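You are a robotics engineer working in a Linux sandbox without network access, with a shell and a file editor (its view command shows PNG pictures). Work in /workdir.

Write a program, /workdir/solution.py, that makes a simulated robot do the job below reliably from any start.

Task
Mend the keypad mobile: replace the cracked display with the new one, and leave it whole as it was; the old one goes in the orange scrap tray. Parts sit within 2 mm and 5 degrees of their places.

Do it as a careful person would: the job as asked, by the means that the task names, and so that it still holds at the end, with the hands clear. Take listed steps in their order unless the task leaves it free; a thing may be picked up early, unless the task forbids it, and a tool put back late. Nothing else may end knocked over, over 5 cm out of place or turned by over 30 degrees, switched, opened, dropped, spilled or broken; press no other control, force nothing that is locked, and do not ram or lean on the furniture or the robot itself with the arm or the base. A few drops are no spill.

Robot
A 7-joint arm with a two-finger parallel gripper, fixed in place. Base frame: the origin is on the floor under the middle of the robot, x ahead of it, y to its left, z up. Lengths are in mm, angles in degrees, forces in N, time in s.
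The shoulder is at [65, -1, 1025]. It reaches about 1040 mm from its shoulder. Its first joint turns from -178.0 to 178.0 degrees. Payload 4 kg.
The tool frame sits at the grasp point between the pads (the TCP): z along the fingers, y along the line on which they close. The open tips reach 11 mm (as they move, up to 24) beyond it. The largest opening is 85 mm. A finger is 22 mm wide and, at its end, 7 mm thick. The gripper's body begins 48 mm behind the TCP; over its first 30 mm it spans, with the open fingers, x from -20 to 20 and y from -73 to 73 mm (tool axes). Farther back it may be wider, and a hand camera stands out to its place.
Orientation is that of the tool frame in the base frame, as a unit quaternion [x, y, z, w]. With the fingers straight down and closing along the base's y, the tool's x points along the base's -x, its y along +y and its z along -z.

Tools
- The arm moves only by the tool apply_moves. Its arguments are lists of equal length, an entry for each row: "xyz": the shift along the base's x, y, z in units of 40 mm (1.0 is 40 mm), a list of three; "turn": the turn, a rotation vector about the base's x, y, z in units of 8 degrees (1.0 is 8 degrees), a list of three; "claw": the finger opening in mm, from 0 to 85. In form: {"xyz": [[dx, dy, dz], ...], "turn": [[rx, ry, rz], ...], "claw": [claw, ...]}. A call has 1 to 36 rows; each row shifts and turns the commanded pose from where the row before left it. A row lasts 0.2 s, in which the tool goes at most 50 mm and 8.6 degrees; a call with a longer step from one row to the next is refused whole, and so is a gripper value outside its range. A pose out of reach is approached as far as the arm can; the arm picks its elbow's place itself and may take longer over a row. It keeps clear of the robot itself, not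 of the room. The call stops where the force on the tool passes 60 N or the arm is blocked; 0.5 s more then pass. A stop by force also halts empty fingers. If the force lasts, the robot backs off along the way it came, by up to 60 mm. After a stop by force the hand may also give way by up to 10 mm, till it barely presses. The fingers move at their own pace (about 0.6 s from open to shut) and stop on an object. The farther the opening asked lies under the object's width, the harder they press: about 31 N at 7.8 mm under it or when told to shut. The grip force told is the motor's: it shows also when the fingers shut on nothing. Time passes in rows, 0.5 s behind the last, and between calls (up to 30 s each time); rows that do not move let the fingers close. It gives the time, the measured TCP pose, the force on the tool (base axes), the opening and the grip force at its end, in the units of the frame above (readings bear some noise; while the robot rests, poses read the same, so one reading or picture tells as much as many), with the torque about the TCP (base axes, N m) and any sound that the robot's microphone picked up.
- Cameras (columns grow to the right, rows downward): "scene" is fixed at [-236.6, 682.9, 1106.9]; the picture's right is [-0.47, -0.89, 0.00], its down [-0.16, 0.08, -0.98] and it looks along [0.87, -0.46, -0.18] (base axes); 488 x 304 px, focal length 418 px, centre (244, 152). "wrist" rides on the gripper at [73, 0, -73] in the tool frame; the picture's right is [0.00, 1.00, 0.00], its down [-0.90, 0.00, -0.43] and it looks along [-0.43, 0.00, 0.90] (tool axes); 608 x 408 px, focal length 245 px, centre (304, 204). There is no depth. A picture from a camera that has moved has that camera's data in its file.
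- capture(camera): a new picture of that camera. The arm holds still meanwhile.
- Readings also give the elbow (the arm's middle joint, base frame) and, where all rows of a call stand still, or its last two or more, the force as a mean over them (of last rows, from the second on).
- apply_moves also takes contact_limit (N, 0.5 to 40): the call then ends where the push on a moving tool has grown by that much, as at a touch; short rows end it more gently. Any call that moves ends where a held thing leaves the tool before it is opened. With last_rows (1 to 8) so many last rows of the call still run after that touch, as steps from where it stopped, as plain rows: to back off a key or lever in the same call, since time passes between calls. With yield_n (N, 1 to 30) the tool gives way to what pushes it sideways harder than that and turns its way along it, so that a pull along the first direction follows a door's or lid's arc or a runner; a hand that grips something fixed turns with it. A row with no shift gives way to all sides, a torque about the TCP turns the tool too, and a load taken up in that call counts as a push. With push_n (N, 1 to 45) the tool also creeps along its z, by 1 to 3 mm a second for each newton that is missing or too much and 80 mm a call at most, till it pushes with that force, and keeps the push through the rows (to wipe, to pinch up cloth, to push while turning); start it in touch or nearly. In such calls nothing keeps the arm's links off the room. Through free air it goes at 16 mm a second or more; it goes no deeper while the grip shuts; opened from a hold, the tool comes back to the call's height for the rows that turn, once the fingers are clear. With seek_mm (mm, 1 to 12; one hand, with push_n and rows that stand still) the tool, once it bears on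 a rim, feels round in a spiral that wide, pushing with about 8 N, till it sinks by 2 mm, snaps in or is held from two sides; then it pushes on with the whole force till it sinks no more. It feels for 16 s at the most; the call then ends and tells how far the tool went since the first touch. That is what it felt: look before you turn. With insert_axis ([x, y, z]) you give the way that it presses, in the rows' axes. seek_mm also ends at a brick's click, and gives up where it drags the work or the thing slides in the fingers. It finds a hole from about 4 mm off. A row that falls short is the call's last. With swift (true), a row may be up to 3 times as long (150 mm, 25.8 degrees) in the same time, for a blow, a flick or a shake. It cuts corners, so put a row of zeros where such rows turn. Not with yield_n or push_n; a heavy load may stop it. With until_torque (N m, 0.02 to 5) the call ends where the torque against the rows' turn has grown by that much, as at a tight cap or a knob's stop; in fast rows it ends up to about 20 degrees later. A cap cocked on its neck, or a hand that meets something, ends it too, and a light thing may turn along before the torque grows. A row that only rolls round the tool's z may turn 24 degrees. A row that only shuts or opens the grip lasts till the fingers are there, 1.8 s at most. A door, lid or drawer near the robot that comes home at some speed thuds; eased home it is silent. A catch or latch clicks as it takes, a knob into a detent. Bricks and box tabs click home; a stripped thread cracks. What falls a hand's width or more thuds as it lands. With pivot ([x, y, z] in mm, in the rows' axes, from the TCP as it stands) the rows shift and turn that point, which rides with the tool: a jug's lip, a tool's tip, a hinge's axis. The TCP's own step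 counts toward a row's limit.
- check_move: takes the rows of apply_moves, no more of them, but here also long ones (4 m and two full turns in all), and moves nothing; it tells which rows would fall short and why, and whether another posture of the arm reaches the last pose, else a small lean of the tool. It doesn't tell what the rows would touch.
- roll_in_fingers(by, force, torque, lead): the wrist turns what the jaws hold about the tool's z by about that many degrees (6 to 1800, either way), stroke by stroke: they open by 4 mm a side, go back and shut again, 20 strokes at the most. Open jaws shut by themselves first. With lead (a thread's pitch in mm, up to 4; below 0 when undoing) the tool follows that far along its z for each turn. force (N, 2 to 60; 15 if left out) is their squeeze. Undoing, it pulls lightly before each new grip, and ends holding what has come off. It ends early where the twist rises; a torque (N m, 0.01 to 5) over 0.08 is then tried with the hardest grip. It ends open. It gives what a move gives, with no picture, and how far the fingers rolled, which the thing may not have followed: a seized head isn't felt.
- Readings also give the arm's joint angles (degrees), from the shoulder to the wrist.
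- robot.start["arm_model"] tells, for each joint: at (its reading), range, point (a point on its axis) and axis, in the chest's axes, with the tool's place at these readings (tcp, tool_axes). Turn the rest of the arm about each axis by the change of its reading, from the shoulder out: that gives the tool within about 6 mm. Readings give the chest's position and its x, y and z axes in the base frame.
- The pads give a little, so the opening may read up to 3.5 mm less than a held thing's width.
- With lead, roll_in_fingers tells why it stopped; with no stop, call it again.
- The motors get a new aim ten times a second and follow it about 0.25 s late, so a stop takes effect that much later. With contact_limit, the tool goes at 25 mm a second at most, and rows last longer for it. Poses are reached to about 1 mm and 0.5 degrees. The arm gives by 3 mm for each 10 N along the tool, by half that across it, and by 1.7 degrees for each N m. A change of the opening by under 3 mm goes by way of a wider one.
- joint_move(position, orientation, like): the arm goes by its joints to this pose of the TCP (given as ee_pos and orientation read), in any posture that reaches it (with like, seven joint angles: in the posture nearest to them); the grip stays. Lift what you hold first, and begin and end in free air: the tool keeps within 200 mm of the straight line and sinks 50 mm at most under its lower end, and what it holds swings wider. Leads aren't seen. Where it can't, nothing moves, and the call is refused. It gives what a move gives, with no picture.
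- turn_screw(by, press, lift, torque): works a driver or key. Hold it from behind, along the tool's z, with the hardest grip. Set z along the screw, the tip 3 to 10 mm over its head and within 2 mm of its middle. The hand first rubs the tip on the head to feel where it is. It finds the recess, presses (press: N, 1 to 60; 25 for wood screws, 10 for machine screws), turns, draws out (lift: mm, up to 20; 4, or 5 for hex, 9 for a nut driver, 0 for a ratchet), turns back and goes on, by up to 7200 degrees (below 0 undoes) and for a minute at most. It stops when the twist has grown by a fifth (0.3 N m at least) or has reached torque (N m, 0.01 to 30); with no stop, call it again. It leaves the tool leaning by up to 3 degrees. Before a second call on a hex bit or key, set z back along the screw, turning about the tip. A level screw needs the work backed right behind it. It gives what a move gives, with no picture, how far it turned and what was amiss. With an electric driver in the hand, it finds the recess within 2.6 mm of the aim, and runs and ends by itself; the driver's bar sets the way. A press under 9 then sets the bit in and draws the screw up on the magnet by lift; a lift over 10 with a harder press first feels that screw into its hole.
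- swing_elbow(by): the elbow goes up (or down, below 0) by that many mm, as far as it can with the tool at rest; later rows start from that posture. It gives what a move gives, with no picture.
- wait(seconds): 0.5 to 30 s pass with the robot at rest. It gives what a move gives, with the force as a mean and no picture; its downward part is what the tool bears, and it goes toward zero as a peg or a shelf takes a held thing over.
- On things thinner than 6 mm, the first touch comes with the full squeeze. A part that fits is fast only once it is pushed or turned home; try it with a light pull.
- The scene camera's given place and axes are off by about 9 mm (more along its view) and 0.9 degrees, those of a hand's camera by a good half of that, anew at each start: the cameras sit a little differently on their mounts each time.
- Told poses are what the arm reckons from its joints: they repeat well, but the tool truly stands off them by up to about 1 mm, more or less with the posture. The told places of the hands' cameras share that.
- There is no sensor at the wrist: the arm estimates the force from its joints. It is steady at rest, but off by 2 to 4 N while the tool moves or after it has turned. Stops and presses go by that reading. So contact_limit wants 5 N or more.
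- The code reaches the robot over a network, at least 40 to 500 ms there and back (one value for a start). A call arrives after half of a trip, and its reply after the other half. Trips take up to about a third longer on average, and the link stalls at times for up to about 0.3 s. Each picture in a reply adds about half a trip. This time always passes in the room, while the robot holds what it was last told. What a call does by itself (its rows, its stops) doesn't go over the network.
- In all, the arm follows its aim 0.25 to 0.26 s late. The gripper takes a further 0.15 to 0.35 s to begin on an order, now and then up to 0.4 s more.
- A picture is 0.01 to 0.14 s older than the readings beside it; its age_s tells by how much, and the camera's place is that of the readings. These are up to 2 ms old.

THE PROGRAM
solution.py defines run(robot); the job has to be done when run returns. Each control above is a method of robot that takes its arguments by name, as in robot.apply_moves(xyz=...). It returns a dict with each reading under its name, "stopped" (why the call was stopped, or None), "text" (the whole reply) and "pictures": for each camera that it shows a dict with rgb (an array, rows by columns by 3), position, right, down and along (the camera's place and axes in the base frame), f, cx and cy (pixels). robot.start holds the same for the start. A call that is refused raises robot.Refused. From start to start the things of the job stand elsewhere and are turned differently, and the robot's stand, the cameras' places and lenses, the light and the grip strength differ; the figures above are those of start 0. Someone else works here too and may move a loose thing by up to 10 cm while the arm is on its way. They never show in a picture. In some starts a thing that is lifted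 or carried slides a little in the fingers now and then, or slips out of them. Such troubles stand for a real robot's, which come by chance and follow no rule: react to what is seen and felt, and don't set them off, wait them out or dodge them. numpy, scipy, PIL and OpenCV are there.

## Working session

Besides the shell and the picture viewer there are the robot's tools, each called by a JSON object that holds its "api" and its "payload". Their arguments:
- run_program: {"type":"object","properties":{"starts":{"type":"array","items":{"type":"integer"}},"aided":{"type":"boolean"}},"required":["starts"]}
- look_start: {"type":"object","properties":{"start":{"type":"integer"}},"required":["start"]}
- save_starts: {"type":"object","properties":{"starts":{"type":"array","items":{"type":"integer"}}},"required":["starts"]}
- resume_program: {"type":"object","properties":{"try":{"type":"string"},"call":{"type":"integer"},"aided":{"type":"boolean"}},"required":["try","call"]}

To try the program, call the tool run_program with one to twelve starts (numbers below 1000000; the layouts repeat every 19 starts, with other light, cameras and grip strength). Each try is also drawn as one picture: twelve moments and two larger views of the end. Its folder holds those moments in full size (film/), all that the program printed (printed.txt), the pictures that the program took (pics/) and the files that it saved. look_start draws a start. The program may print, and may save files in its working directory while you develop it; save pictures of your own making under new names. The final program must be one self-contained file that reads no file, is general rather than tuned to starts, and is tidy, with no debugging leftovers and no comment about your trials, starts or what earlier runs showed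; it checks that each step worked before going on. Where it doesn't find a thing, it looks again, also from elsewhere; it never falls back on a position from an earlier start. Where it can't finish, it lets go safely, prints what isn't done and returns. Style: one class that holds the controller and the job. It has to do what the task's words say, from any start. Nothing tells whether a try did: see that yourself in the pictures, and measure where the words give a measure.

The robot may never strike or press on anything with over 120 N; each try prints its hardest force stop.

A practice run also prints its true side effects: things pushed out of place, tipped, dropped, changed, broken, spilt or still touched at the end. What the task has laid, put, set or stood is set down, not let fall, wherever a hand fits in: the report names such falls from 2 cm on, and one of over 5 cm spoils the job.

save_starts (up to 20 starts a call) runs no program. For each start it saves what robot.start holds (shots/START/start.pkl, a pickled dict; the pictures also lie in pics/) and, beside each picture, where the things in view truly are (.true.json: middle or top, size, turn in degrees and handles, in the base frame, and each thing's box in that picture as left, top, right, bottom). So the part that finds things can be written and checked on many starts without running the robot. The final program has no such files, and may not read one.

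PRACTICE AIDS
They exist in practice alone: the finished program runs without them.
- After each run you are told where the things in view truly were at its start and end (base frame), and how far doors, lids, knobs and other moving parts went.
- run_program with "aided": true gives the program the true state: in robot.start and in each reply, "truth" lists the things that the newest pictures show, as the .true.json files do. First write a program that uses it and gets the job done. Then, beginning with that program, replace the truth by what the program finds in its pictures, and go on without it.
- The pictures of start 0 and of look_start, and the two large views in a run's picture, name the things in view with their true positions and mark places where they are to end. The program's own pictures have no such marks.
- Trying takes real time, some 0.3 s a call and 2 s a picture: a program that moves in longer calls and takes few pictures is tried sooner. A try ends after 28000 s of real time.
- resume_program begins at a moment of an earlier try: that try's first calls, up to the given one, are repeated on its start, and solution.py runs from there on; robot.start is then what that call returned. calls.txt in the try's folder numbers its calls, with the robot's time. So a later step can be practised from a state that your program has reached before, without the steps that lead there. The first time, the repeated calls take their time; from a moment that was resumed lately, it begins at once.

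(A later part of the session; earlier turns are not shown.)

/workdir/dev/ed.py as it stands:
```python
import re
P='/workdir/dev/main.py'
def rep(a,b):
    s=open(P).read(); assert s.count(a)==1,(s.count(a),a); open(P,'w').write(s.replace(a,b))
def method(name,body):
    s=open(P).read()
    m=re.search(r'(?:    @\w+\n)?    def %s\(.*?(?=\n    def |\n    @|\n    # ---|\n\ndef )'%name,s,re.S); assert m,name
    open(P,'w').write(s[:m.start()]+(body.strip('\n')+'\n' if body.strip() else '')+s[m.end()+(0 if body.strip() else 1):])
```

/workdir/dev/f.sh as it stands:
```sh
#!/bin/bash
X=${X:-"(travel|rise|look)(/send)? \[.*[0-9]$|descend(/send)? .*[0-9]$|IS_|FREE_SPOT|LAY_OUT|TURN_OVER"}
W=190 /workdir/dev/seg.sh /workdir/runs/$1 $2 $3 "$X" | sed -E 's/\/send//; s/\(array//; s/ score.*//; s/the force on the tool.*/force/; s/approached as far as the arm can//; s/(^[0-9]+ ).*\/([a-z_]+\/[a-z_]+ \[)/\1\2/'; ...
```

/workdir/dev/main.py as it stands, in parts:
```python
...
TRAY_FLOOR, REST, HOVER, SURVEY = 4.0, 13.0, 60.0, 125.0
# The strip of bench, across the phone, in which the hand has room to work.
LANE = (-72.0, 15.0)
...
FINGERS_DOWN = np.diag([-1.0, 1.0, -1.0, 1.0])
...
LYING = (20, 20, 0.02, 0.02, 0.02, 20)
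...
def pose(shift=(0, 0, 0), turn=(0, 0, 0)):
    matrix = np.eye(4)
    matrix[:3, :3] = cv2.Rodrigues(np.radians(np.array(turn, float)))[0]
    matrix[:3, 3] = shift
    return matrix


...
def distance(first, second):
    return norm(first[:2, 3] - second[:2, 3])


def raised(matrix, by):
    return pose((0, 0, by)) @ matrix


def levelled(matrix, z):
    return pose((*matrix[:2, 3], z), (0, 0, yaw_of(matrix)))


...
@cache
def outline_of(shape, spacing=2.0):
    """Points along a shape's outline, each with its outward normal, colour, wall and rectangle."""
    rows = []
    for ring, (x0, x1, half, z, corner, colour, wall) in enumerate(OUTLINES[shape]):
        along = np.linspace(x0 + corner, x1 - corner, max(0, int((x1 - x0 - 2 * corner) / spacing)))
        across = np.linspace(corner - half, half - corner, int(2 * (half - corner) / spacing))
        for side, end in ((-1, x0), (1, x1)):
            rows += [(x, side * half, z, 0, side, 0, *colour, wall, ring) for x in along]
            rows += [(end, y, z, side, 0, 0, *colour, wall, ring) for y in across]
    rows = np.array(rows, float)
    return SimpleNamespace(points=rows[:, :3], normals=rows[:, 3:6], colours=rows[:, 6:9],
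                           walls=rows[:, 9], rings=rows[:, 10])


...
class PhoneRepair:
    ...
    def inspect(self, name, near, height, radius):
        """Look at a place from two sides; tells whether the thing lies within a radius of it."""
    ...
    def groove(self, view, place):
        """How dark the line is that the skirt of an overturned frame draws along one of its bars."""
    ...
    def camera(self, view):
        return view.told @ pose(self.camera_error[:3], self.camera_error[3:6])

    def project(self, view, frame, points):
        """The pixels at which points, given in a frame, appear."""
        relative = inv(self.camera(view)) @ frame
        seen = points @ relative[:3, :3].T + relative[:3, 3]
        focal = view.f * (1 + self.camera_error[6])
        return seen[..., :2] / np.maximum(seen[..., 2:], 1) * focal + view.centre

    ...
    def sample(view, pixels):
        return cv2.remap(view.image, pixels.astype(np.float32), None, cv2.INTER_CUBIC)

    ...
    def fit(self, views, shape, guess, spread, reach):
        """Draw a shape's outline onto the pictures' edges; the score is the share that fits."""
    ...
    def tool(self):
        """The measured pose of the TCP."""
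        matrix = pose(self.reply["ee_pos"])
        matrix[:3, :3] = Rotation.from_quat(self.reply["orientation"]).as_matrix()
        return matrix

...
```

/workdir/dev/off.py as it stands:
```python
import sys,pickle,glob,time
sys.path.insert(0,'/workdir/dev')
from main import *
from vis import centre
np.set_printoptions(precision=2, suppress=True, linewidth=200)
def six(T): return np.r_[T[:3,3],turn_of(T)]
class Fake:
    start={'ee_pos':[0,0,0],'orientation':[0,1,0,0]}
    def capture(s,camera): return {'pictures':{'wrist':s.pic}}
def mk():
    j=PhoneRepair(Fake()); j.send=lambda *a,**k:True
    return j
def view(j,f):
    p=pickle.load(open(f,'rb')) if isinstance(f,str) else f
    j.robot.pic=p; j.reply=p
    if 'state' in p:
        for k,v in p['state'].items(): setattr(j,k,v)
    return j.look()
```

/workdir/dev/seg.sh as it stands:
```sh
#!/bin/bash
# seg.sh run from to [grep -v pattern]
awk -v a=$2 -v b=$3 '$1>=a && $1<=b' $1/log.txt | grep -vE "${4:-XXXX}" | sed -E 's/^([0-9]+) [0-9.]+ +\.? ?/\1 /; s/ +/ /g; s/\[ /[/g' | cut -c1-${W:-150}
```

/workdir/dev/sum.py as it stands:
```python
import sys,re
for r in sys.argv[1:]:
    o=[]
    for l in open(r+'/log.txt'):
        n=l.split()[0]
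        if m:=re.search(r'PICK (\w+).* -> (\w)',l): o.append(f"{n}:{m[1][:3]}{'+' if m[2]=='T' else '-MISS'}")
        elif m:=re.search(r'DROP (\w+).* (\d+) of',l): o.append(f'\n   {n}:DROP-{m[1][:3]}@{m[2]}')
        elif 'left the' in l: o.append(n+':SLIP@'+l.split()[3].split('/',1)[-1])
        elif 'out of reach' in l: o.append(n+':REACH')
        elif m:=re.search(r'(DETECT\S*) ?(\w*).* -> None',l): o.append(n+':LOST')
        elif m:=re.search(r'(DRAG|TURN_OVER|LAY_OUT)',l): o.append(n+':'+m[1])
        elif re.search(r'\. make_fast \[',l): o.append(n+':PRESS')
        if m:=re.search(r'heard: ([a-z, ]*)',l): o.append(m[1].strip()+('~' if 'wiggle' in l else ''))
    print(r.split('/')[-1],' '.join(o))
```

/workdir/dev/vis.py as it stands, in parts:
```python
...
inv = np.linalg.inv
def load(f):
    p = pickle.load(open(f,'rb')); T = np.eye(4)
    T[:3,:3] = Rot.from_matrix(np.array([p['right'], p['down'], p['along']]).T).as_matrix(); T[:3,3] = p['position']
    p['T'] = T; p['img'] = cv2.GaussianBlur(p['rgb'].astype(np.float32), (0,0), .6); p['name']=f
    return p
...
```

```bash
cd /workdir && python dev/sum.py runs/019*; grep -n -E "SLIP|left the" runs/019_start28/log.txt | head; ls runs/019_start28/*.pkl | tail -60 | xargs -n1 basename | tr '\n' ' '; cat dev/mont.py
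```

```text
019_start25 pop 66:cov+ pop 99:fra+ 128:cra+ 163:new+ 195:fra+ snap 257:cov+ snap
019_start26 pop 71:cov+ pop 104:fra+ 133:cra+ 169:new+ 202:fra+ snap~ 258:cov+ snap
019_start27 pop 65:cov+ pop 98:fra+ 130:cra+ 165:new+ 168:SLIP@carry_to_seat/carry/travel 190:new+ 235:fra+ snap~ 280:cov+ snap
019_start28 pop 64:cov+ pop 98:fra+ 128:cra+ 134:LOST 175:new+ 210:fra+ 216:LAY_OUT 216:TURN_OVER 232:fra+ 235:SLIP@carry_to_seat/carry/travel 241:LOST 247:LOST 259:LOST 271:LOST 277:LOST 283:LOST 289:LOST 301:LOST 307:LOST 313:LOST 319:LOST 325:LOST 331:LOST 337:LOST 343:LOST 349:LOST 355:LOST 367:LOST 373:LOST 379:LOST 385:LOST 391:LOST 397:LOST 403:LOST 409:LOST
019_start29 pop 71:cov+ pop 107:fra+ 142:cra+ 177:new+ 211:fra+ snap 258:cov+ snap~
019_start30 pop 66:cov+ pop 100:fra+ 129:cra+ 165:new+ 204:fra+ snap~ 250:cov+ snap~
019_start31 pop 67:cov+ pop 102:fra+ 132:cra+ 167:new+ 199:fra+ snap 250:cov+ snap
019_start32 pop 75:cov+ pop 109:fra+ 138:cra+ 174:new+ 177:SLIP@carry_to_seat/carry/travel 198:new+ 235:fra+ 238:SLIP@carry_to_seat/carry/travel 262:fra+ snap 362:cov+ snap
186:235 291.9    . snap_on/carry_to_seat/carry/travel [ -5.4 -13.7  59.2   0.3  -0.0  -5.1] F [1.3 1.3 0.6] w 32.3 0.0 stopped in row 10: the held thing left the tool; the commanded pose is now the measured one
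p_238_inspect.pkl p_241_inspect.pkl p_244_inspect.pkl p_247_inspect.pkl p_250_inspect.pkl p_253_inspect.pkl p_256_inspect.pkl p_259_inspect.pkl p_262_inspect.pkl p_265_inspect.pkl p_268_inspect.pkl p_271_inspect.pkl p_274_inspect.pkl p_277_inspect.pkl p_280_inspect.pkl p_283_inspect.pkl p_286_inspect.pkl p_289_inspect.pkl p_292_inspect.pkl p_295_inspect.pkl p_298_inspect.pkl p_301_inspect.pkl p_304_inspect.pkl p_307_inspect.pkl p_310_inspect.pkl p_313_inspect.pkl p_316_inspect.pkl p_319_inspect.pkl p_322_inspect.pkl p_325_inspect.pkl p_328_inspect.pkl p_331_inspect.pkl p_334_inspect.pkl p_337_inspect.pkl p_340_inspect.pkl p_343_inspect.pkl p_346_inspect.pkl p_349_inspect.pkl p_352_inspect.pkl p_355_inspect.pkl p_358_inspect.pkl p_361_inspect.pkl p_364_inspect.pkl p_367_inspect.pkl p_370_inspect.pkl p_373_inspect.pkl p_376_inspect.pkl p_379_inspect.pkl p_382_inspect.pkl p_385_inspect.pkl p_388_inspect.pkl p_391_inspect.pkl p_394_inspect.pkl p_397_inspect.pkl p_400_inspect.pkl p_403_inspect.pkl p_406_inspect.pkl p_409_inspect.pkl p_412_inspect.pkl p_415_inspect.pkl import sys,pickle,cv2,numpy as np
# mont.py out cols scale [crop x0,y0,x1,y1 or -] files
out,cols,sc,crop=sys.argv[1],int(sys.argv[2]),float(sys.argv[3]),sys.argv[4]
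I=[]
for f in sys.argv[5:]:
    im=pickle.load(open(f,'rb'))['rgb'][:,:,::-1] if f.endswith('pkl') else cv2.imread(f)
    if crop!='-':
        x0,y0,x1,y1=map(int,crop.split(',')); im=im[y0:y1,x0:x1]
    im=cv2.resize(np.ascontiguousarray(im),None,fx=sc,fy=sc,interpolation=cv2.INTER_CUBIC if sc>1 else cv2.INTER_AREA)
    cv2.putText(im,'/'.join(f.split('/')[-2:])[-40:],(3,12),0,0.4,(0,255,255),1)
    I.append(im)
h=max(i.shape[0] for i in I);w=max(i.shape[1] for i in I)
I=[np.pad(i,((0,h-i.shape[0]),(0,w-i.shape[1]),(0,0))) for i in I]
while len(I)%cols: I.append(I[0]*0)
cv2.imwrite(out,np.vstack([np.hstack(I[i:i+cols]) for i in range(0,len(I),cols)]))
```

```bash
cd /workdir && R=runs/019_start28; grep -E "DETECT|PICK|CHECK_HOLD" $R/log.txt | awk '$1>=195 && $1<=300' | cut -c1-170; python dev/mont.py /tmp/m.png 2 1.25 - $R/p_238_inspect.pkl $R/p_241_inspect.pkl $R/p_256_inspect.pkl $R/p_259_inspect.pkl
```

```text
198 234.1 DETECT frame -> (array([-125.1,  -14.7,    2.5,   -0.2,    5.5,   -0.3]), "frame's back", 0.77) score [0.97] 1322 free [-125.6  -14.9    3.7    0.5   -0.7   -0.
210 260.7 PICK frame -> True
223 275.2 DETECT frame -> (array([-145.1,  -66.4,    2.8,   -0.0,   -0.0,  -28.1]), 'frame', 0.92) score [0.92] 3 free [-145.3  -66.3    3.1   -0.4   -0.8  -28.1]
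232 287.9 PICK frame -> True
234 288.8 CHECK_HOLD -> True in hand [  0.6   0.1 -20.4   0.0  -0.0  -0.2] score [0.82] 46
241 296.9 DETECT frame -> None score [0.8] 710 free [25.6 -1.5 27.6  2.1  4.0  1.0]
247 308.3 DETECT frame -> None score [0.93] 842 free [28.7  1.6 15.3 -1.9 -4.6 -0.7]
253 321.2 DETECT frame -> (array([ 204.9, -111.2,   28.6,   44.9,    3.1,  165.4]), 'frame', 0.59) score [0.93] 638 free [33.7  1.4 15.0 -0.4 -3.1 -0.2]
259 334.4 DETECT frame -> None score [0.97] 470 free [ 184.6 -105.1   10.5   68.8   76.3  -71.9]
265 343.5 DETECT frame -> (array([158.9, -37.1,  13.1,  35.6,  43.8, -73.6]), 'frame', 0.54) score [0.96] 926 free [307.3  -3.3  -4.4  -0.6  -2.0  -0.5]
271 356.5 DETECT frame -> None score [0.92] 794 free [310.5  -2.6  -1.2  -0.6  -0.6  -0.7]
277 367.4 DETECT frame -> None score [0.96] 890 free [305.9  -3.4  -4.0  -0.7  -2.7  -0.5]
283 379.5 DETECT frame -> None score [0.97] 1010 free [310.0  -3.7  -4.0  -0.3  -0.4  -0.5]
289 393.3 DETECT frame -> None score [0.95] 818 free [302.6  -3.1  -4.4  -0.9  -1.1  -0.5]
295 406.4 DETECT frame -> (array([ 269.3, -130.4,    5.5,   44.8,   24.8,  158.7]), 'frame', 0.54) score [0.91] 854 free [28.6  1.4 14.9 -2.1 -3.4 -0.3]
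```

View /tmp/m.png

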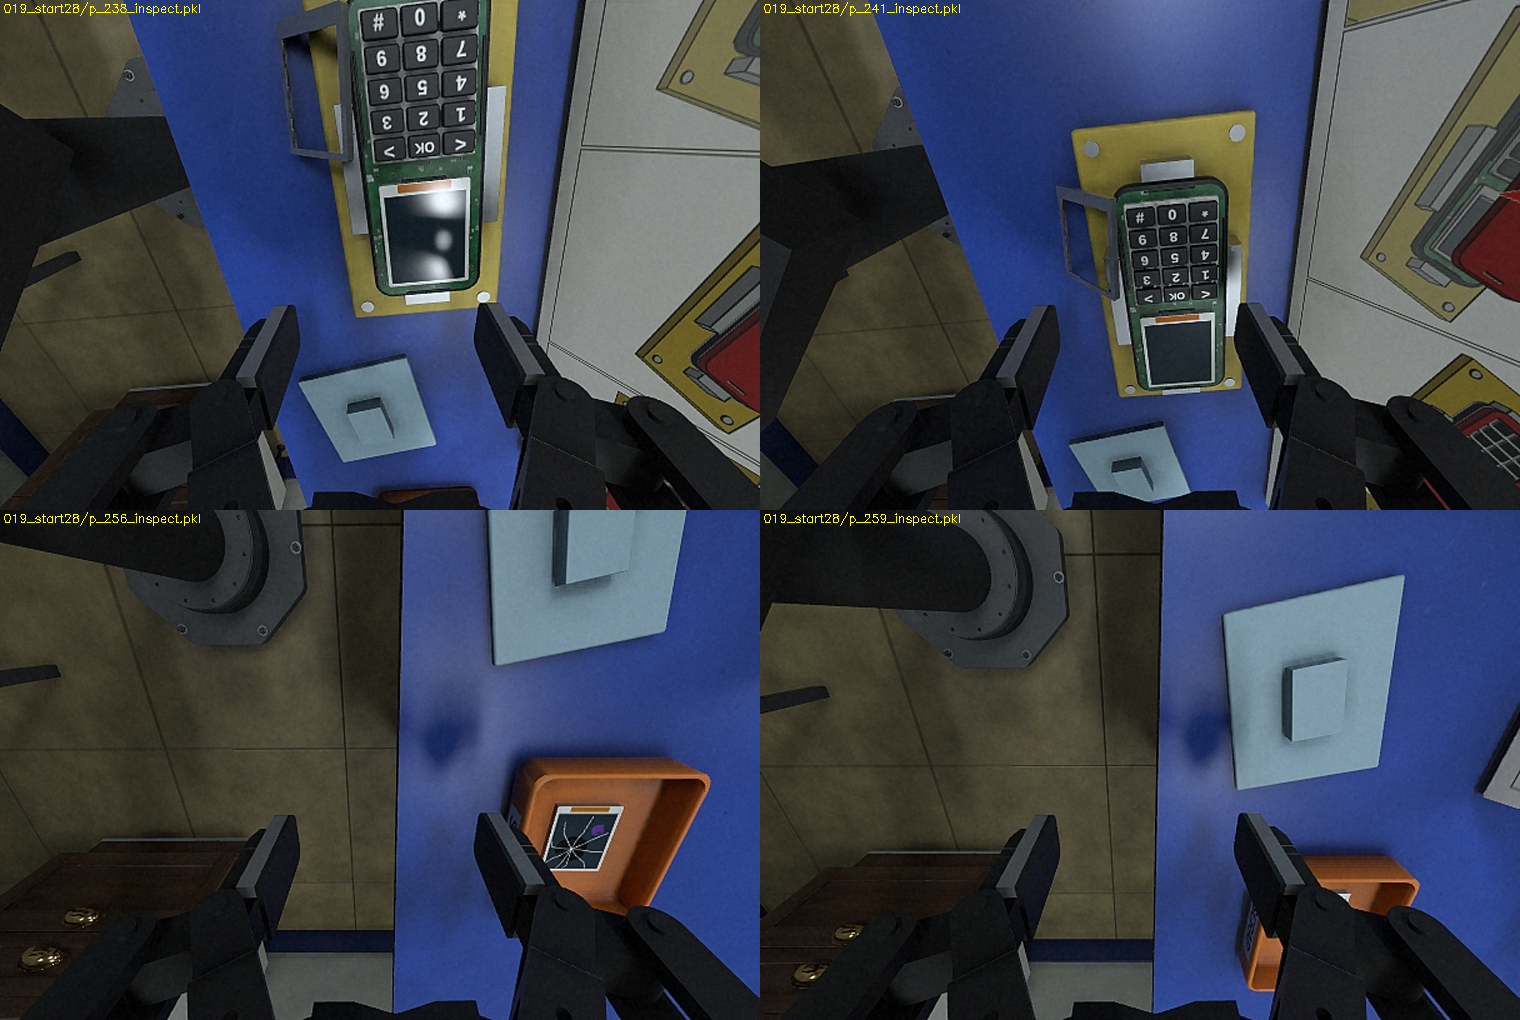

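```bash
cd /workdir && dev/f.sh 018_start5 311 336; dev/f.sh 018_start1 424 520 | cut -c1-150
```

```text
311 TRUE frame [-126.6 -14.1 37.7] yaw 0.0 tilt 0 [836.0, 839.0]
311 CHECK_HOLD -> True in hand [0.0 0.5 -20.6 0.0 -0.0 -0.1]
311 DROP frame 107 of 151
316 TRUE frame [-20.5 -5.3 30.7] yaw 1.0 tilt 11 [824.0, 838.0]
319 DETECT frame -> ([-19.0, -4.9, 32.7, 8.2, 6.4, 0.1]), 'frame', 0.72)
325 DETECT frame -> ([-19.0, -5.1, 32.6, 8.3, 6.6, 0.1]), 'frame', 0.84)
325 MAKE_FAST frame -> False
330 pick [-16.5 -8.1 49.7 8.2 6.4 0.0] F [-0.4 -1.0 1.0] w 44.4 0.1
331 pick/grip [-16.2 -7.2 50.8 8.2 6.2 0.0] F [-1.3 2.0 2.7] w 37.1 14.7
332 pick [-16.9 -7.8 57.8 8.2 6.3 0.2] F [0.1 -1.6 -1.3] w 37.1 14.9 heard: pop
334 PICK frame -> True
336 TRUE keypad [-27.6 -3.9 34.7] yaw -1.0 tilt 10 [827.0, 843.0]
336 TRUE frame [-20.5 -5.3 42.7] yaw 0.0 tilt 7 [839.0, 846.0]
336 CHECK_HOLD -> True in hand [-0.6 0.6 -18.5 0.0 0.0 -0.4]

427 pick [-88.6 -7.8 30.4 2.0 -26.1 4.4] F [0.5 0.8 0.7] w 44.4 0.0
428 pick/grip [-88.5 -7.8 30.4 2.0 -26.1 4.4] F [0.4 0.3 0.9] w 37.2 16.7
429 pick [-88.6 -8.0 38.4 1.9 -26.0 4.3] F [0.6 0.3 0.2] w 37.2 16.1
431 PICK frame -> True
433 TRUE frame [-79.9 -5.3 39.2] yaw 4.0 tilt 1 [838.0, 841.0]
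433 CHECK_HOLD -> True in hand [0.0 0.1 -18.7 0.0 0.0 -0.1]
436 TRUE frame [26.2 0.6 40.2] yaw 0.0 tilt 1 [838.0, 841.0]
436 CHECK_HOLD -> True in hand [-0.1 0.1 -18.7 -0.0 0.0 -0.1]
450 snap_on [26.1 -0.0 48.0 0.4 0.0 0.1] F [-0.1 1.8 5.6] w 36.9 16.4
451 snap_on/wiggle [26.1 -0.0 47.9 0.4 -0.1 -0.1] F [-0.1 0.7 6.2] w 36.9 16.3 heard: snap
452 release/grip [26.1 -0.2 48.1 0.3 -0.1 -0.0] F [-1.3 1.9 -0.1] w 42.4 0.0 heard: pop
453 snap_on/release [26.2 -0.5 56.9 0.4 -0.1 -0.0] F [-0.5 0.4 0.6] w 42.4 0.1
457 TRUE frame [26.2 0.6 28.2] yaw 0.0 tilt 0 [827.0, 830.0]
460 DETECT frame -> ([25.9, 0.2, 30.0, -0.3, -0.4, 0.1]), 'frame', 0.66)
470 make_fast [26.4 1.1 51.7 0.4 -0.2 -0.4] F [-2.1 -2.1 10.2] w 29.6 1.0 heard: snap
474 TRUE frame [26.2 0.6 27.2] yaw 0.0 tilt 0 [825.0, 828.0]
477 DETECT frame -> ([25.8, -0.1, 29.4, 0.2, -0.2, 0.1]), 'frame', 0.73)
477 MAKE_FAST frame -> False
484 pick [25.3 -0.5 47.7 0.2 -0.3 0.1] F [1.7 1.1 0.6] w 44.8 0.0
485 pick/grip [25.1 -0.4 47.7 0.5 -0.5 0.1] F [1.0 0.0 0.6] w 36.9 13.4
486 pick [25.0 -0.6 56.2 0.5 -0.5 0.1] F [0.8 1.2 1.7] w 37.2 13.2 heard: pop
488 PICK frame -> True
490 TRUE frame [26.9 1.3 39.2] yaw 0.0 tilt 0 [838.0, 841.0]
490 CHECK_HOLD -> True in hand [-0.2 0.2 -18.3 -0.0 0.0 0.1]
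493 TRUE frame [28.3 1.3 39.2] yaw 0.0 tilt 0 [838.0, 841.0]
493 CHECK_HOLD -> True in hand [-0.2 0.2 -18.3 -0.0 0.0 0.1]
498 snap_on [26.3 0.2 48.3 0.4 -0.1 0.2] F [-2.0 -0.7 6.7] w 36.9 13.7 heard: snap
499 release/grip [26.3 0.1 48.5 0.3 -0.2 0.1] F [-0.9 1.4 -0.7] w 41.6 0.0 heard: pop
500 snap_on/release [26.5 -0.2 56.2 0.4 -0.1 0.1] F [-1.7 -0.7 -1.4] w 41.6 0.0
504 TRUE frame [26.2 0.6 28.2] yaw 1.0 tilt 0 [827.0, 830.0]
507 DETECT frame -> ([25.4, -0.1, 30.1, -0.0, -0.2, 0.8]), 'frame', 0.68)
516 make_fast [25.9 0.5 51.8 0.4 -0.1 -0.2] F [-0.9 -2.9 11.9] w 29.6 1.2 heard: snap
520 TRUE frame [26.2 0.6 27.2] yaw 1.0 tilt 0 [825.0, 828.0]
```

```bash
cd /workdir && cat > dev/t20.py <<'E'
from off import *
j=mk()
fs=sorted(glob.glob('/workdir/runs/019_start28/p_*'))
print([f.split('/')[-1][2:-4] for f in fs[:24]])
view(j,'/workdir/runs/019_start28/p_238_inspect.pkl'); ce,b=j.camera_error.copy(),j.bench.copy()
cal=[f for f in fs if 'calib' in f]
rows=[]
for f in (cal[1],cal[3],cal[4]):
    v=view(j,f); j.camera_error,j.bench=ce,b
    r=[]
    for z in (14,18):
        x,y=np.meshgrid(np.arange(-85,85,.25),np.arange(45,-45,-.25))
        im=j.sample(v,j.project(v,raised(b,z),np.dstack([x,y,0*x]))).clip(0,255).astype(np.uint8)[:,:,::-1].copy()
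        for u in range(-80,81,10):
            for w in range(-40,41,10): cv2.circle(im,((u+85)*4,(45-w)*4),1,(0,255,0),-1)
        r.append(im)
    rows.append(np.hstack(r))
cv2.imwrite('/tmp/m.png',np.vstack(rows))
E
cd dev && python t20.py
```

```text
['004_find_phone', '007_find_phone', '010_calibrate', '013_calibrate', '016_calibrate', '019_calibrate', '022_calibrate', '025_calibrate', '028_free_spot', '036_inspect', '039_inspect', '042_inspect', '045_inspect', '048_free_spot', '051_inspect', '054_inspect', '075_inspect', '078_inspect', '081_free_spot', '084_inspect', '087_inspect', '109_inspect', '112_inspect', '115_inspect']
```

View /tmp/m.png

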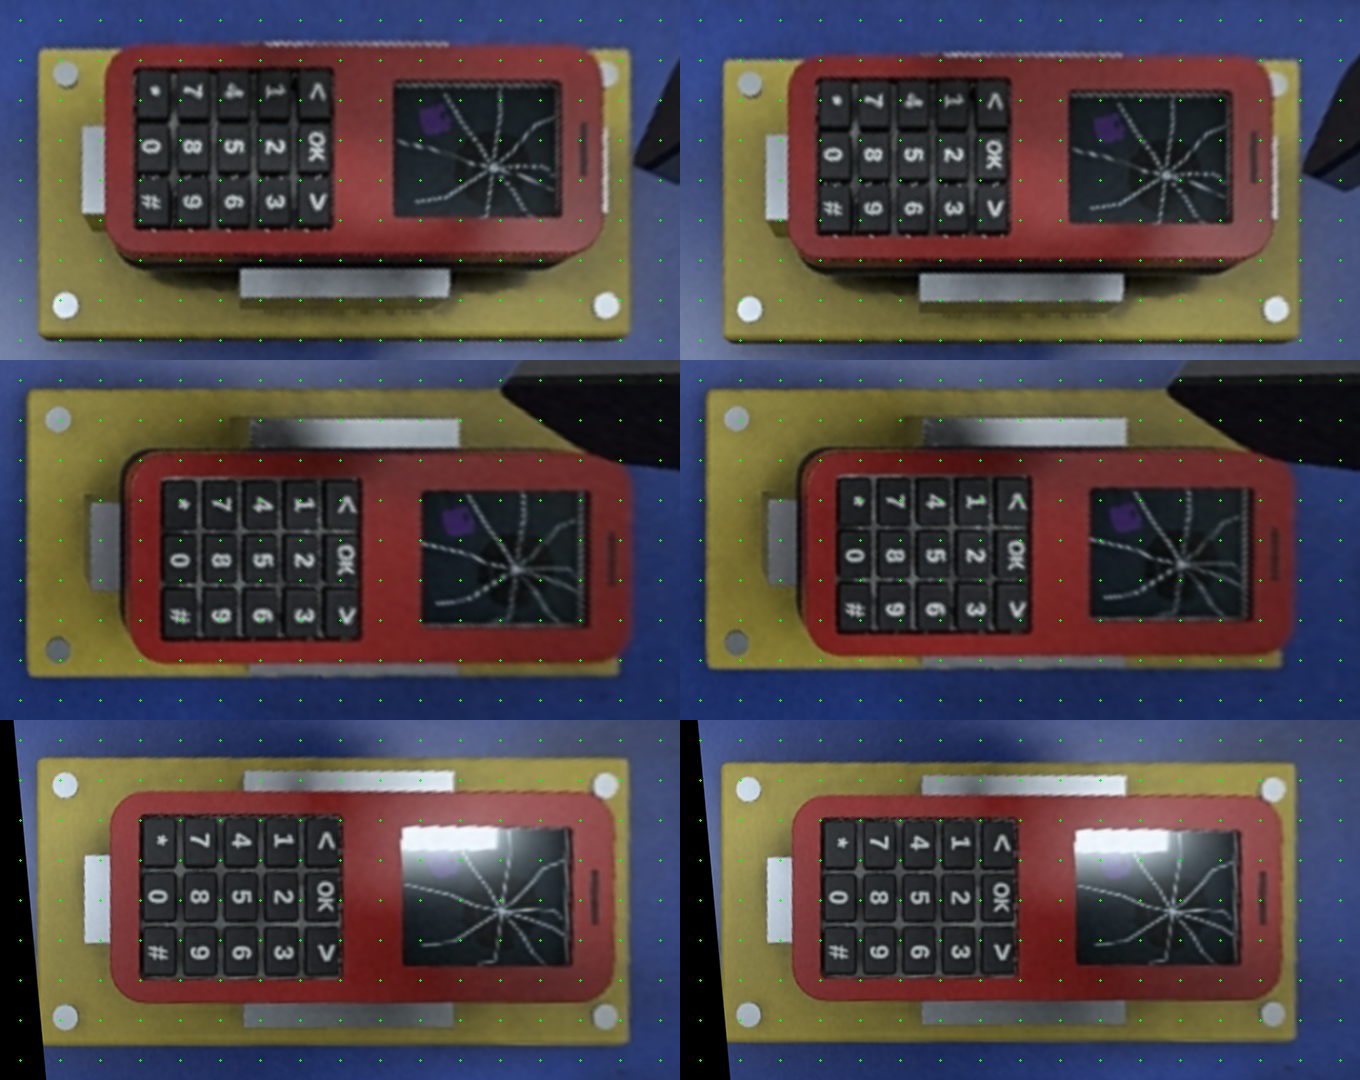

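```bash
cd /workdir && cat dev/t6.py dev/t15.py; nproc; python - <<'E'
import pickle
p=pickle.load(open('/workdir/runs/018_start3/p_315_inspect.pkl','rb'))
for t in p['truth']:
    if 'frame' in t['name'] or 'rest' in t['name']: print(t)
E
R=runs/018_start; python dev/mont.py /tmp/m.png 3 1.1 100,0,500,330 ${R}3/p_312_inspect.pkl ${R}3/p_315_inspect.pkl ${R}1/p_203_inspect.pkl ${R}1/p_409_inspect.pkl ${R}1/p_716_inspect.pkl ${R}7/p_346_inspect.pkl
```

```text
# thorough detection without prior, against the truth
from off import *
import random
j=mk()
TN={'red front cover': 'cover', 'steel screen frame': 'frame', 'cracked display': 'cracked display', 'new display': 'new display'}
frac=float(sys.argv[1]); random.seed(1); n=bad=0; t0=time.time()
for r in sys.argv[2:]:
    fs=sorted(glob.glob(r+'/p_*inspect.pkl'))
    for a,b in zip(fs[::2],fs[1::2]):
        pa=pickle.load(open(a,'rb')); p=pickle.load(open(b,'rb')); vs=[view(j,pa),view(j,p)]
        if j.held or not p['truth']: continue
        high=j.tool[2,3]>900
        tr={t['name']:t for t in pa['truth']+p['truth']}.values()
        ts=[t for t in tr if t['name'] in TN and norm(np.array(t['centre'][:2])-j.tool[:2,3])<(70 if high else 22)]
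        if not ts: continue
        t=max(ts,key=lambda t:(t['tilt']>3,t['foot_top_z'][1])); name=TN[t['name']]
        if t['tilt']<3 and random.random()>frac: continue
        near=levelled(j.tool@FINGERS_DOWN,810)@pose(turn=(0,0,77))
        j.places['new display']=j.places['cracked display']=pose()
        f=j.detect(vs,name,near,125 if high else 30); n+=1
        tag=f"{b[8:-12]} {name} {'HI' if high else 'lo'} tilt {t['tilt']} foot {t['foot_top_z'][0]-800}"
        if f is None: print(tag,'NONE'); bad+=1; continue
        c=(f.pose@pose((0,0,-SIZES[name][2]/2)))[:3,3]-t['centre']; dy=(yaw_of(f.pose)-t['yaw']+180)%360-180
        if f.shape=="display's back": dy=(dy+90)%180-90
        tl=tilt_of(f.pose) if f.shape==name else 180-tilt_of(f.pose)
        wrong=norm(c)>(4 if high else 2) or abs(dy)>4 or abs(tl-t['tilt'])>(10 if high else 4)
        bad+=wrong
        if wrong or t['tilt']>3: print(tag,'WRONG' if wrong else 'ok',f.shape,c.round(1),round(dy),round(tl),round(f.score,2))
print(n,'cases',bad,'bad',(time.time()-t0)/n)
from off import *
j=mk()
for r in sys.argv[1:]:
    fs=sorted(glob.glob(r+'/p_*inspect.pkl')); seen={}
    for a,b in zip(fs[::2],fs[1::2]):
        pa=pickle.load(open(a,'rb')); p=pickle.load(open(b,'rb'))
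        t=[t for t in pa['truth']+p['truth'] if t['name']=='steel screen frame' and 3<t['tilt']<177]
        if not t: continue
        t=t[0]; key=tuple(np.round(np.array(t['centre'])/10)); seen[key]=seen.get(key,0)+1
        if seen[key]>5: continue
        vs=[view(j,pa),view(j,p)]; t0=time.time(); o=[]
        for v in vs:
            G=j.trace(v,'frame'); F=[j.fit(vs,'frame',j.fit([v],'frame',g,FREE,4).pose,FREE,6) for g in G]
            F=[f for f in F if norm(f.pose[:3,3]-t['centre'])<6]
            f=max(F,key=lambda f:f.score,default=None)
            o.append(f'{len(G)}:'+('-' if f is None else '%.2f tilt %d dy %d r %.2f %.2f'%(f.score,tilt_of(f.pose),yaw_of(f.pose)-t['yaw'],*[j.roughness(v,f.pose) for v in vs])))
        print(b[12:-12],(inv(j.tool@FINGERS_DOWN)@pose(t['centre']))[:3,3].round(),t['tilt'],o,round(time.time()-t0,1))
2
{'name': 'steel screen frame', 'centre': [354.0, 508.0, 821.0], 'size': [47.0, 37.0, 3.0], 'yaw': -68.0, 'tilt': 39, 'foot_top_z': [808.0, 833.0]}
{'name': 'display rest', 'centre': [511.0, 380.0, 806.0], 'size': [84.0, 70.0, 13.0], 'yaw': -20.0, 'tilt': 0, 'foot_top_z': [800.0, 813.0]}
```

View /tmp/m.png

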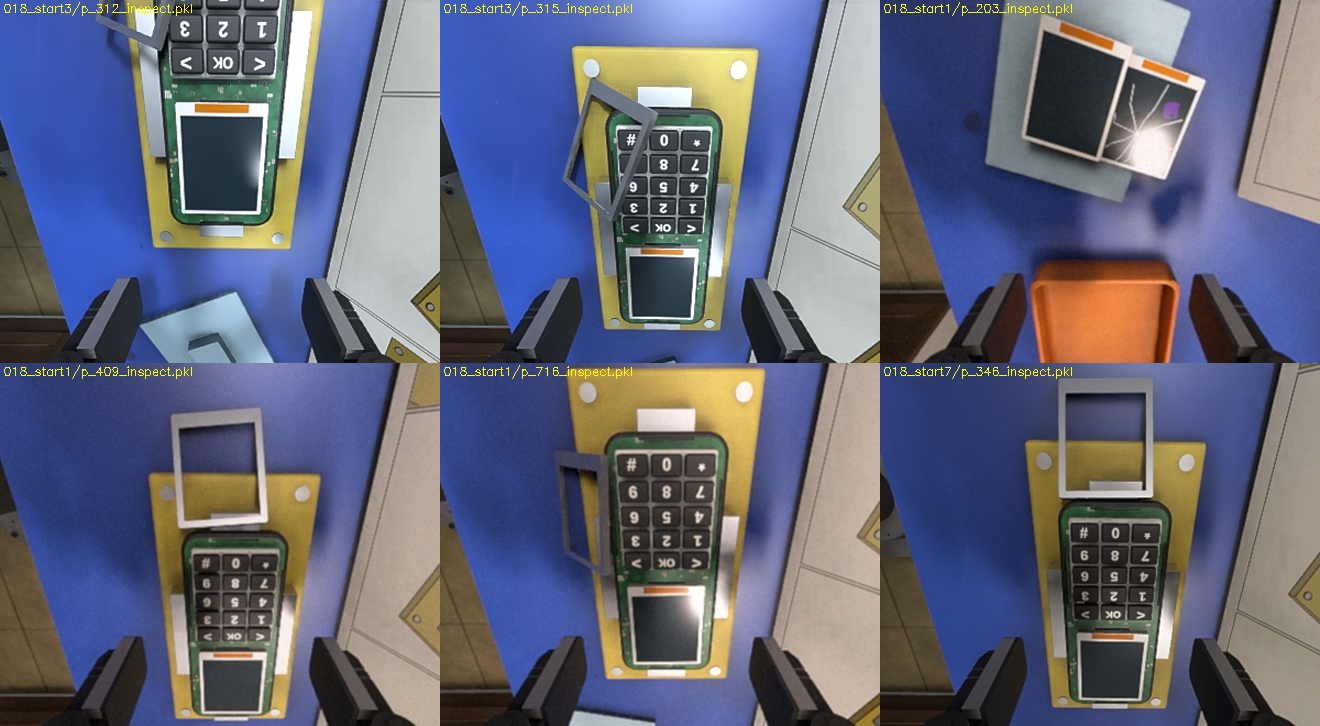

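```bash
cd /workdir && python - <<'E'
import sys; sys.path.insert(0,'dev')
from ed import *
rep('''# The strip of bench, across''','''# The open phone in its holder, as blocks: x from, x to, half width and height over the bench.
BLOCKS = [(-78, 78, 38, 6.5), (-25.5, 25.5, 31, 19), (-63, 63, 11, 19),
          (-50, 50, 23.5, 24), (-56, 56, 17.5, 24), (-49, -4.5, 18, 31)]
# The strip of bench, across''')
rep('''@cache
def outline_of''','''def clearance(points, margin):
    """How far points in the bench's frame stay over the bench and the blocks, these grown by a margin."""
    x, y, z = points.T
    ground = [top * ((x0 - margin < x) & (x < x1 + margin) & (abs(y) < half + margin))
              for x0, x1, half, top in BLOCKS]
    return (z - np.max(ground, axis=0)).min()


@cache
def outline_of''')
rep('''def raised(matrix, by):''','''def moved(matrix, points):
    return points @ matrix[:3, :3].T + matrix[:3, 3]


def raised(matrix, by):''')
rep('''        relative = inv(self.camera(view)) @ frame
        seen = points @ relative[:3, :3].T + relative[:3, 3]
''','''        seen = moved(inv(self.camera(view)) @ frame, points)
''')
E
cat > dev/t21.py <<'E'
# best reachable score at the true pose of tilted parts
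from off import *
j=mk()
TN={'red front cover': 'cover', 'steel screen frame': 'frame', 'cracked display': 'cracked display', 'new display': 'new display'}
out=[]
for r in sorted(glob.glob('/workdir/runs/01[0-8]_*')):
    fs=sorted(glob.glob(r+'/p_*inspect.pkl')); seen={}
    for a,b in zip(fs[::2],fs[1::2]):
        pa=pickle.load(open(a,'rb')); p=pickle.load(open(b,'rb'))
        if not p['truth'] or p['state']['held']: continue
        for t in {t['name']:t for t in pa['truth']+p['truth']}.values():
            if t['name'] not in TN or not 3<t['tilt']<177: continue
            key=(t['name'],*np.round(np.array(t['centre'])/10))
            vs=[view(j,pa),view(j,p)]
            rel=(inv(j.tool@FINGERS_DOWN)@pose(t['centre']))[:3,3]
            if norm(rel[:2])>85: continue
            seen[key]=seen.get(key,0)+1
            if seen[key]>2: continue
            out.append((a,b,TN[t['name']],t))
            print(b[14:-12],TN[t['name']][:5],'off',rel.round(),'at',(inv(j.bench)@pose(t['centre']))[:3,3].round(),t['yaw']+45,t['tilt'])
pickle.dump(out,open('/workdir/dev/hard.pkl','wb'))
E
cd dev && python t21.py | sed 's/\. / /g; s/  */ /g' | tee /tmp/o | wc -l; awk '{print $2}' /tmp/o | sort | uniq -c; grep frame /tmp/o
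```

```text
105
      6 cover
     22 crack
     53 frame
     24 new
012_start8/p_497 frame off [ 53 -14 -47.] at [ 75 -14 16.] 49.0 149
012_start8/p_511 frame off [ 52 -15 -46.] at [ 75 -15 16.] 49.0 149
013_start14/p_192 frame off [ 1 1 -31.] at [26 2 28.] 0.0 4
017_start0/p_129 frame off [ 58 6 -28.] at [ 8 -1 32.] 1.0 4
017_start0/p_135 frame off [ 38 1 -28.] at [ 8 -1 32.] 1.0 4
017_start1/p_131 frame off [ 58 5 -28.] at [-11 -4 31.] 2.0 5
017_start1/p_137 frame off [ 29 -7 -29.] at [-11 -4 31.] 2.0 5
017_start3/p_130 frame off [ 56 2 -31.] at [-36 -9 29.] -2.0 27
017_start3/p_136 frame off [ 14 0 -31.] at [-36 -9 29.] -2.0 27
017_start3/p_399 frame off [-67 10 -35.] at [-50 11 25.] -2.0 31
017_start3/p_405 frame off [-82 11 -35.] at [-50 11 25.] -2.0 31
017_start5/p_128 frame off [ 58 -31 -48.] at [-21 -43 12.] -7.0 35
017_start5/p_134 frame off [ 12 -32 -48.] at [-21 -43 12.] -7.0 35
017_start6/p_137 frame off [ 45 2 -38.] at [-58 -11 22.] 24.0 31
017_start6/p_143 frame off [ 1 -1 -38.] at [-58 -11 22.] 24.0 31
017_start6/p_383 frame off [-61 -7 -46.] at [-74 -10 14.] 3.0 32
017_start6/p_389 frame off [-53 -21 -46.] at [-74 -10 14.] 3.0 32
017_start7/p_134 frame off [ 70 4 -29.] at [-23 -8 32.] 7.0 11
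017_start7/p_140 frame off [ 70 13 -93.] at [-23 -8 32.] 7.0 11
017_start7/p_376 frame off [-77 -5 -45.] at [-74 -8 15.] 4.0 33
017_start7/p_382 frame off [-53 -19 -45.] at [-74 -8 15.] 4.0 33
018_start0/p_128 frame off [ 57 7 -28.] at [ 7 -2 32.] 0.0 4
018_start0/p_134 frame off [ 2 0 -27.] at [ 7 -2 32.] 0.0 4
018_start0/p_324 frame off [-70 1 -45.] at [-79 -2 15.] 15.0 28
018_start0/p_330 frame off [ 1 -0 -45.] at [-79 -2 15.] 15.0 28
018_start0/p_346 frame off [ 2 -5 -47.] at [-79 -6 13.] 7.0 26
018_start1/p_143 frame off [ 58 5 -28.] at [-9 -5 31.] -1.0 5
018_start1/p_149 frame off [ 1 1 -28.] at [-9 -5 31.] -1.0 5
018_start1/p_409 frame off [-70 -3 -48.] at [-79 -6 12.] 4.0 26
018_start1/p_415 frame off [ -70 14 -112.] at [-79 -6 12.] 4.0 26
018_start1/p_574 frame off [-54 -19 -54.] at [-97 -46 6.] -2.0 9
018_start1/p_580 frame off [ 1 1 -54.] at [-97 -46 6.] -2.0 9
018_start1/p_716 frame off [-53 -36 -46.] at [-25 -36 14.] -4.0 46
018_start1/p_722 frame off [ -54 -16 -111.] at [-25 -36 14.] -4.0 46
018_start1/p_867 frame off [ -1 4 -32.] at [25 4 28.] -1.0 4
018_start3/p_137 frame off [ 61 3 -30.] at [-30 -7 31.] -2.0 13
018_start3/p_143 frame off [ 3 0 -30.] at [-30 -7 31.] -2.0 13
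018_start3/p_315 frame off [-56 -25 -39.] at [-38 -26 21.] -23.0 39
018_start3/p_321 frame off [ -56 -6 -104.] at [-38 -26 21.] -23.0 39
018_start5/p_133 frame off [ 62 3 -30.] at [-17 -6 31.] -2.0 6
018_start5/p_139 frame off [ -1 -1 -30.] at [-17 -6 31.] -2.0 6
018_start5/p_377 frame off [ -3 -1 -26.] at [23 -1 35.] 1.0 5
018_start5/p_430 frame off [ -1 -1 -25.] at [25 -1 35.] 0.0 5
018_start5/p_447 frame off [ 0 19 -28.] at [26 19 32.] -2.0 23
018_start5/p_453 frame off [ -1 -1 -29.] at [26 19 32.] -2.0 23
018_start6/p_133 frame off [ 43 2 -39.] at [-60 -12 21.] 24.0 29
018_start6/p_139 frame off [ -0 -1 -39.] at [-60 -12 21.] 24.0 29
018_start6/p_341 frame off [-67 -6 -48.] at [-80 -9 13.] -8.0 24
018_start6/p_347 frame off [ 1 -1 -48.] at [-80 -9 13.] -8.0 24
018_start7/p_129 frame off [ 70 4 -28.] at [-22 -7 32.] 7.0 11
018_start7/p_135 frame off [ 0 1 -28.] at [-22 -7 32.] 7.0 11
018_start7/p_346 frame off [-82 -1 -47.] at [-78 -3 13.] 1.0 26
018_start7/p_352 frame off [ -82 17 -111.] at [-78 -3 13.] 1.0 26
```

```bash
cd /workdir/dev && cat > t22.py <<'E'
from off import *
j=mk(); ims=[]; up=[]; 
def crop(v,P):
    x,y=np.meshgrid(np.arange(-28,28,.2),np.arange(23,-23,-.2))
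    return j.sample(v,j.project(v,P,np.dstack([x,y,0*x]))).clip(0,255).astype(np.uint8)[:,:,::-1]
cases=[]
for r in sorted(glob.glob('/workdir/runs/0[01]*')):
    fs=sorted(glob.glob(r+'/p_*inspect.pkl'))
    for a,b in zip(fs[::2],fs[1::2]):
        p=pickle.load(open(b,'rb'))
        if 'state' not in p or p['state'].get('held') or 'frame' not in p['state']['places'] or p['ee_pos'][2]>880: continue
        vs=[view(j,a),view(j,p)]
        t=[t for t in p['truth'] or [] if t['name']=='steel screen frame']
        if t:
            t=t[0]
            if t['foot_top_z'][1]>804: continue
            P=pose((*t['centre'][:2],j.bench[2,3]+2.8),(0,0,t['yaw'])); over=t['tilt']>90
        elif p['truth']: continue
        else: P=j.places['frame']; over=False
        if distance(P,j.tool)>10 or P[2,3]>806: continue
        f=max((j.fit(vs,'frame',levelled(P,j.bench[2,3]+2.8)@pose(turn=(0,0,y)),LYING,4) for y in (0,180)),key=lambda f:f.score)
        if f.score<0.7: continue
        cases.append((a,b,f.pose,over))
        g=[round(float(j.groove(v,f.pose)),3) for v in vs]
        if over or g[1]>0.04: print(b[14:-12],over,g,round(f.score,2),round(j.fit(vs,"frame's back",f.pose,LYING,2).score,2)); ims.append(np.vstack([crop(v,f.pose) for v in vs]))
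        else: up.append(g)
print(len(up),np.max(up,0)); pickle.dump(cases,open('flat.pkl','wb'))
cv2.imwrite('/tmp/m.png',np.hstack(ims[-7:]))
E
python t22.py
```

```text
012_start8/p_100 True [0.244, 0.392] 0.77 0.8
012_start8/p_123 False [0.235, 0.402] 0.77 0.79
012_start8/p_182 False [0.289, 0.413] 0.83 0.8
014_start2/p_147 True [0.15, 0.249] 0.89 0.91
014_start6/p_153 True [0.162, 0.305] 0.86 0.87
014_start9/p_148 True [0.039, 0.099] 0.72 0.79
019_start28/p_198 False [0.032, 0.07] 0.9 0.85
019_start28/p_223 False [0.042, 0.049] 0.92 0.87
99 [0.04 0.04]
```

View /tmp/m.png

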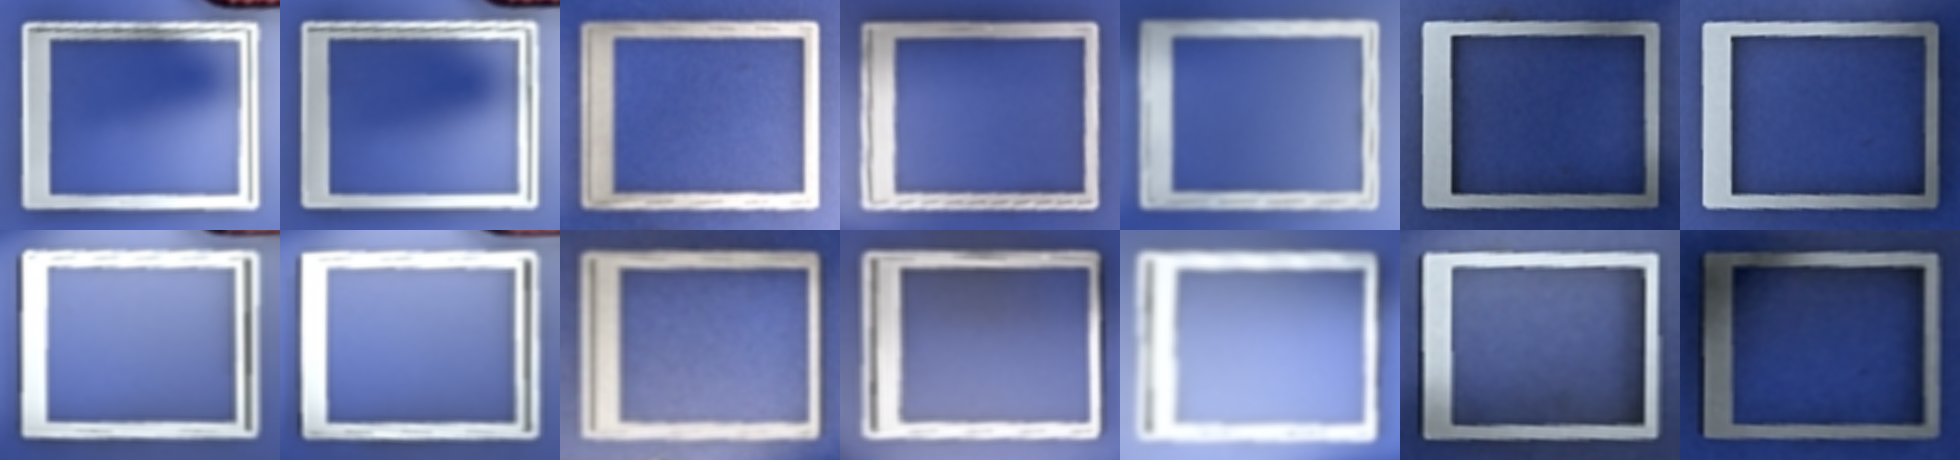

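```bash
cd /workdir/dev && cat > t23.py <<'E'
from off import *
j=mk(); up=[]
def groove(view, place):
    depths = []
    for yaw, edge in ((0, 23.5), (90, 18.5), (180, 23.5), (270, 18.5)):
        x, y = np.meshgrid(np.arange(edge - 3.5, edge + 0.3, 0.25), np.arange(-12, 13))
        pixels = j.project(view, place @ pose(turn=(0, 0, yaw)), np.dstack([x, y, 0 * x]))
        profile = j.sample(view, pixels).min(2).mean(0)
        banks = np.minimum(np.maximum.accumulate(profile), np.maximum.accumulate(profile[::-1])[::-1])
        d=(banks - profile)/ (profile.max() + 1); d[:5]=0
        depths.append((round(float(d.max()),3),float(x[0,d.argmax()]-edge),yaw))
    return max(depths)
for a,b,P,over in pickle.load(open('flat.pkl','rb')):
    vs=[view(j,a),view(j,b)]
    g=[groove(v,P) for v in vs]
    if over or g[1][0]>0.03: print(b[14:-12],over,g)
    else: up.append([x[0] for x in g])
print(len(up),np.max(up,0))
E
python t23.py
```

```text
012_start8/p_100 True [(0.244, -1.5, 0), (0.392, -2.0, 0)]
012_start8/p_123 False [(0.235, -1.5, 0), (0.402, -2.0, 0)]
012_start8/p_182 False [(0.289, -1.75, 0), (0.413, -2.0, 0)]
014_start2/p_147 True [(0.15, -1.25, 180), (0.24, -2.0, 180)]
014_start6/p_153 True [(0.162, -1.5, 180), (0.32, -2.25, 180)]
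014_start9/p_148 True [(0.039, -1.25, 0), (0.1, -1.25, 180)]
101 [0.03 0.03]
```

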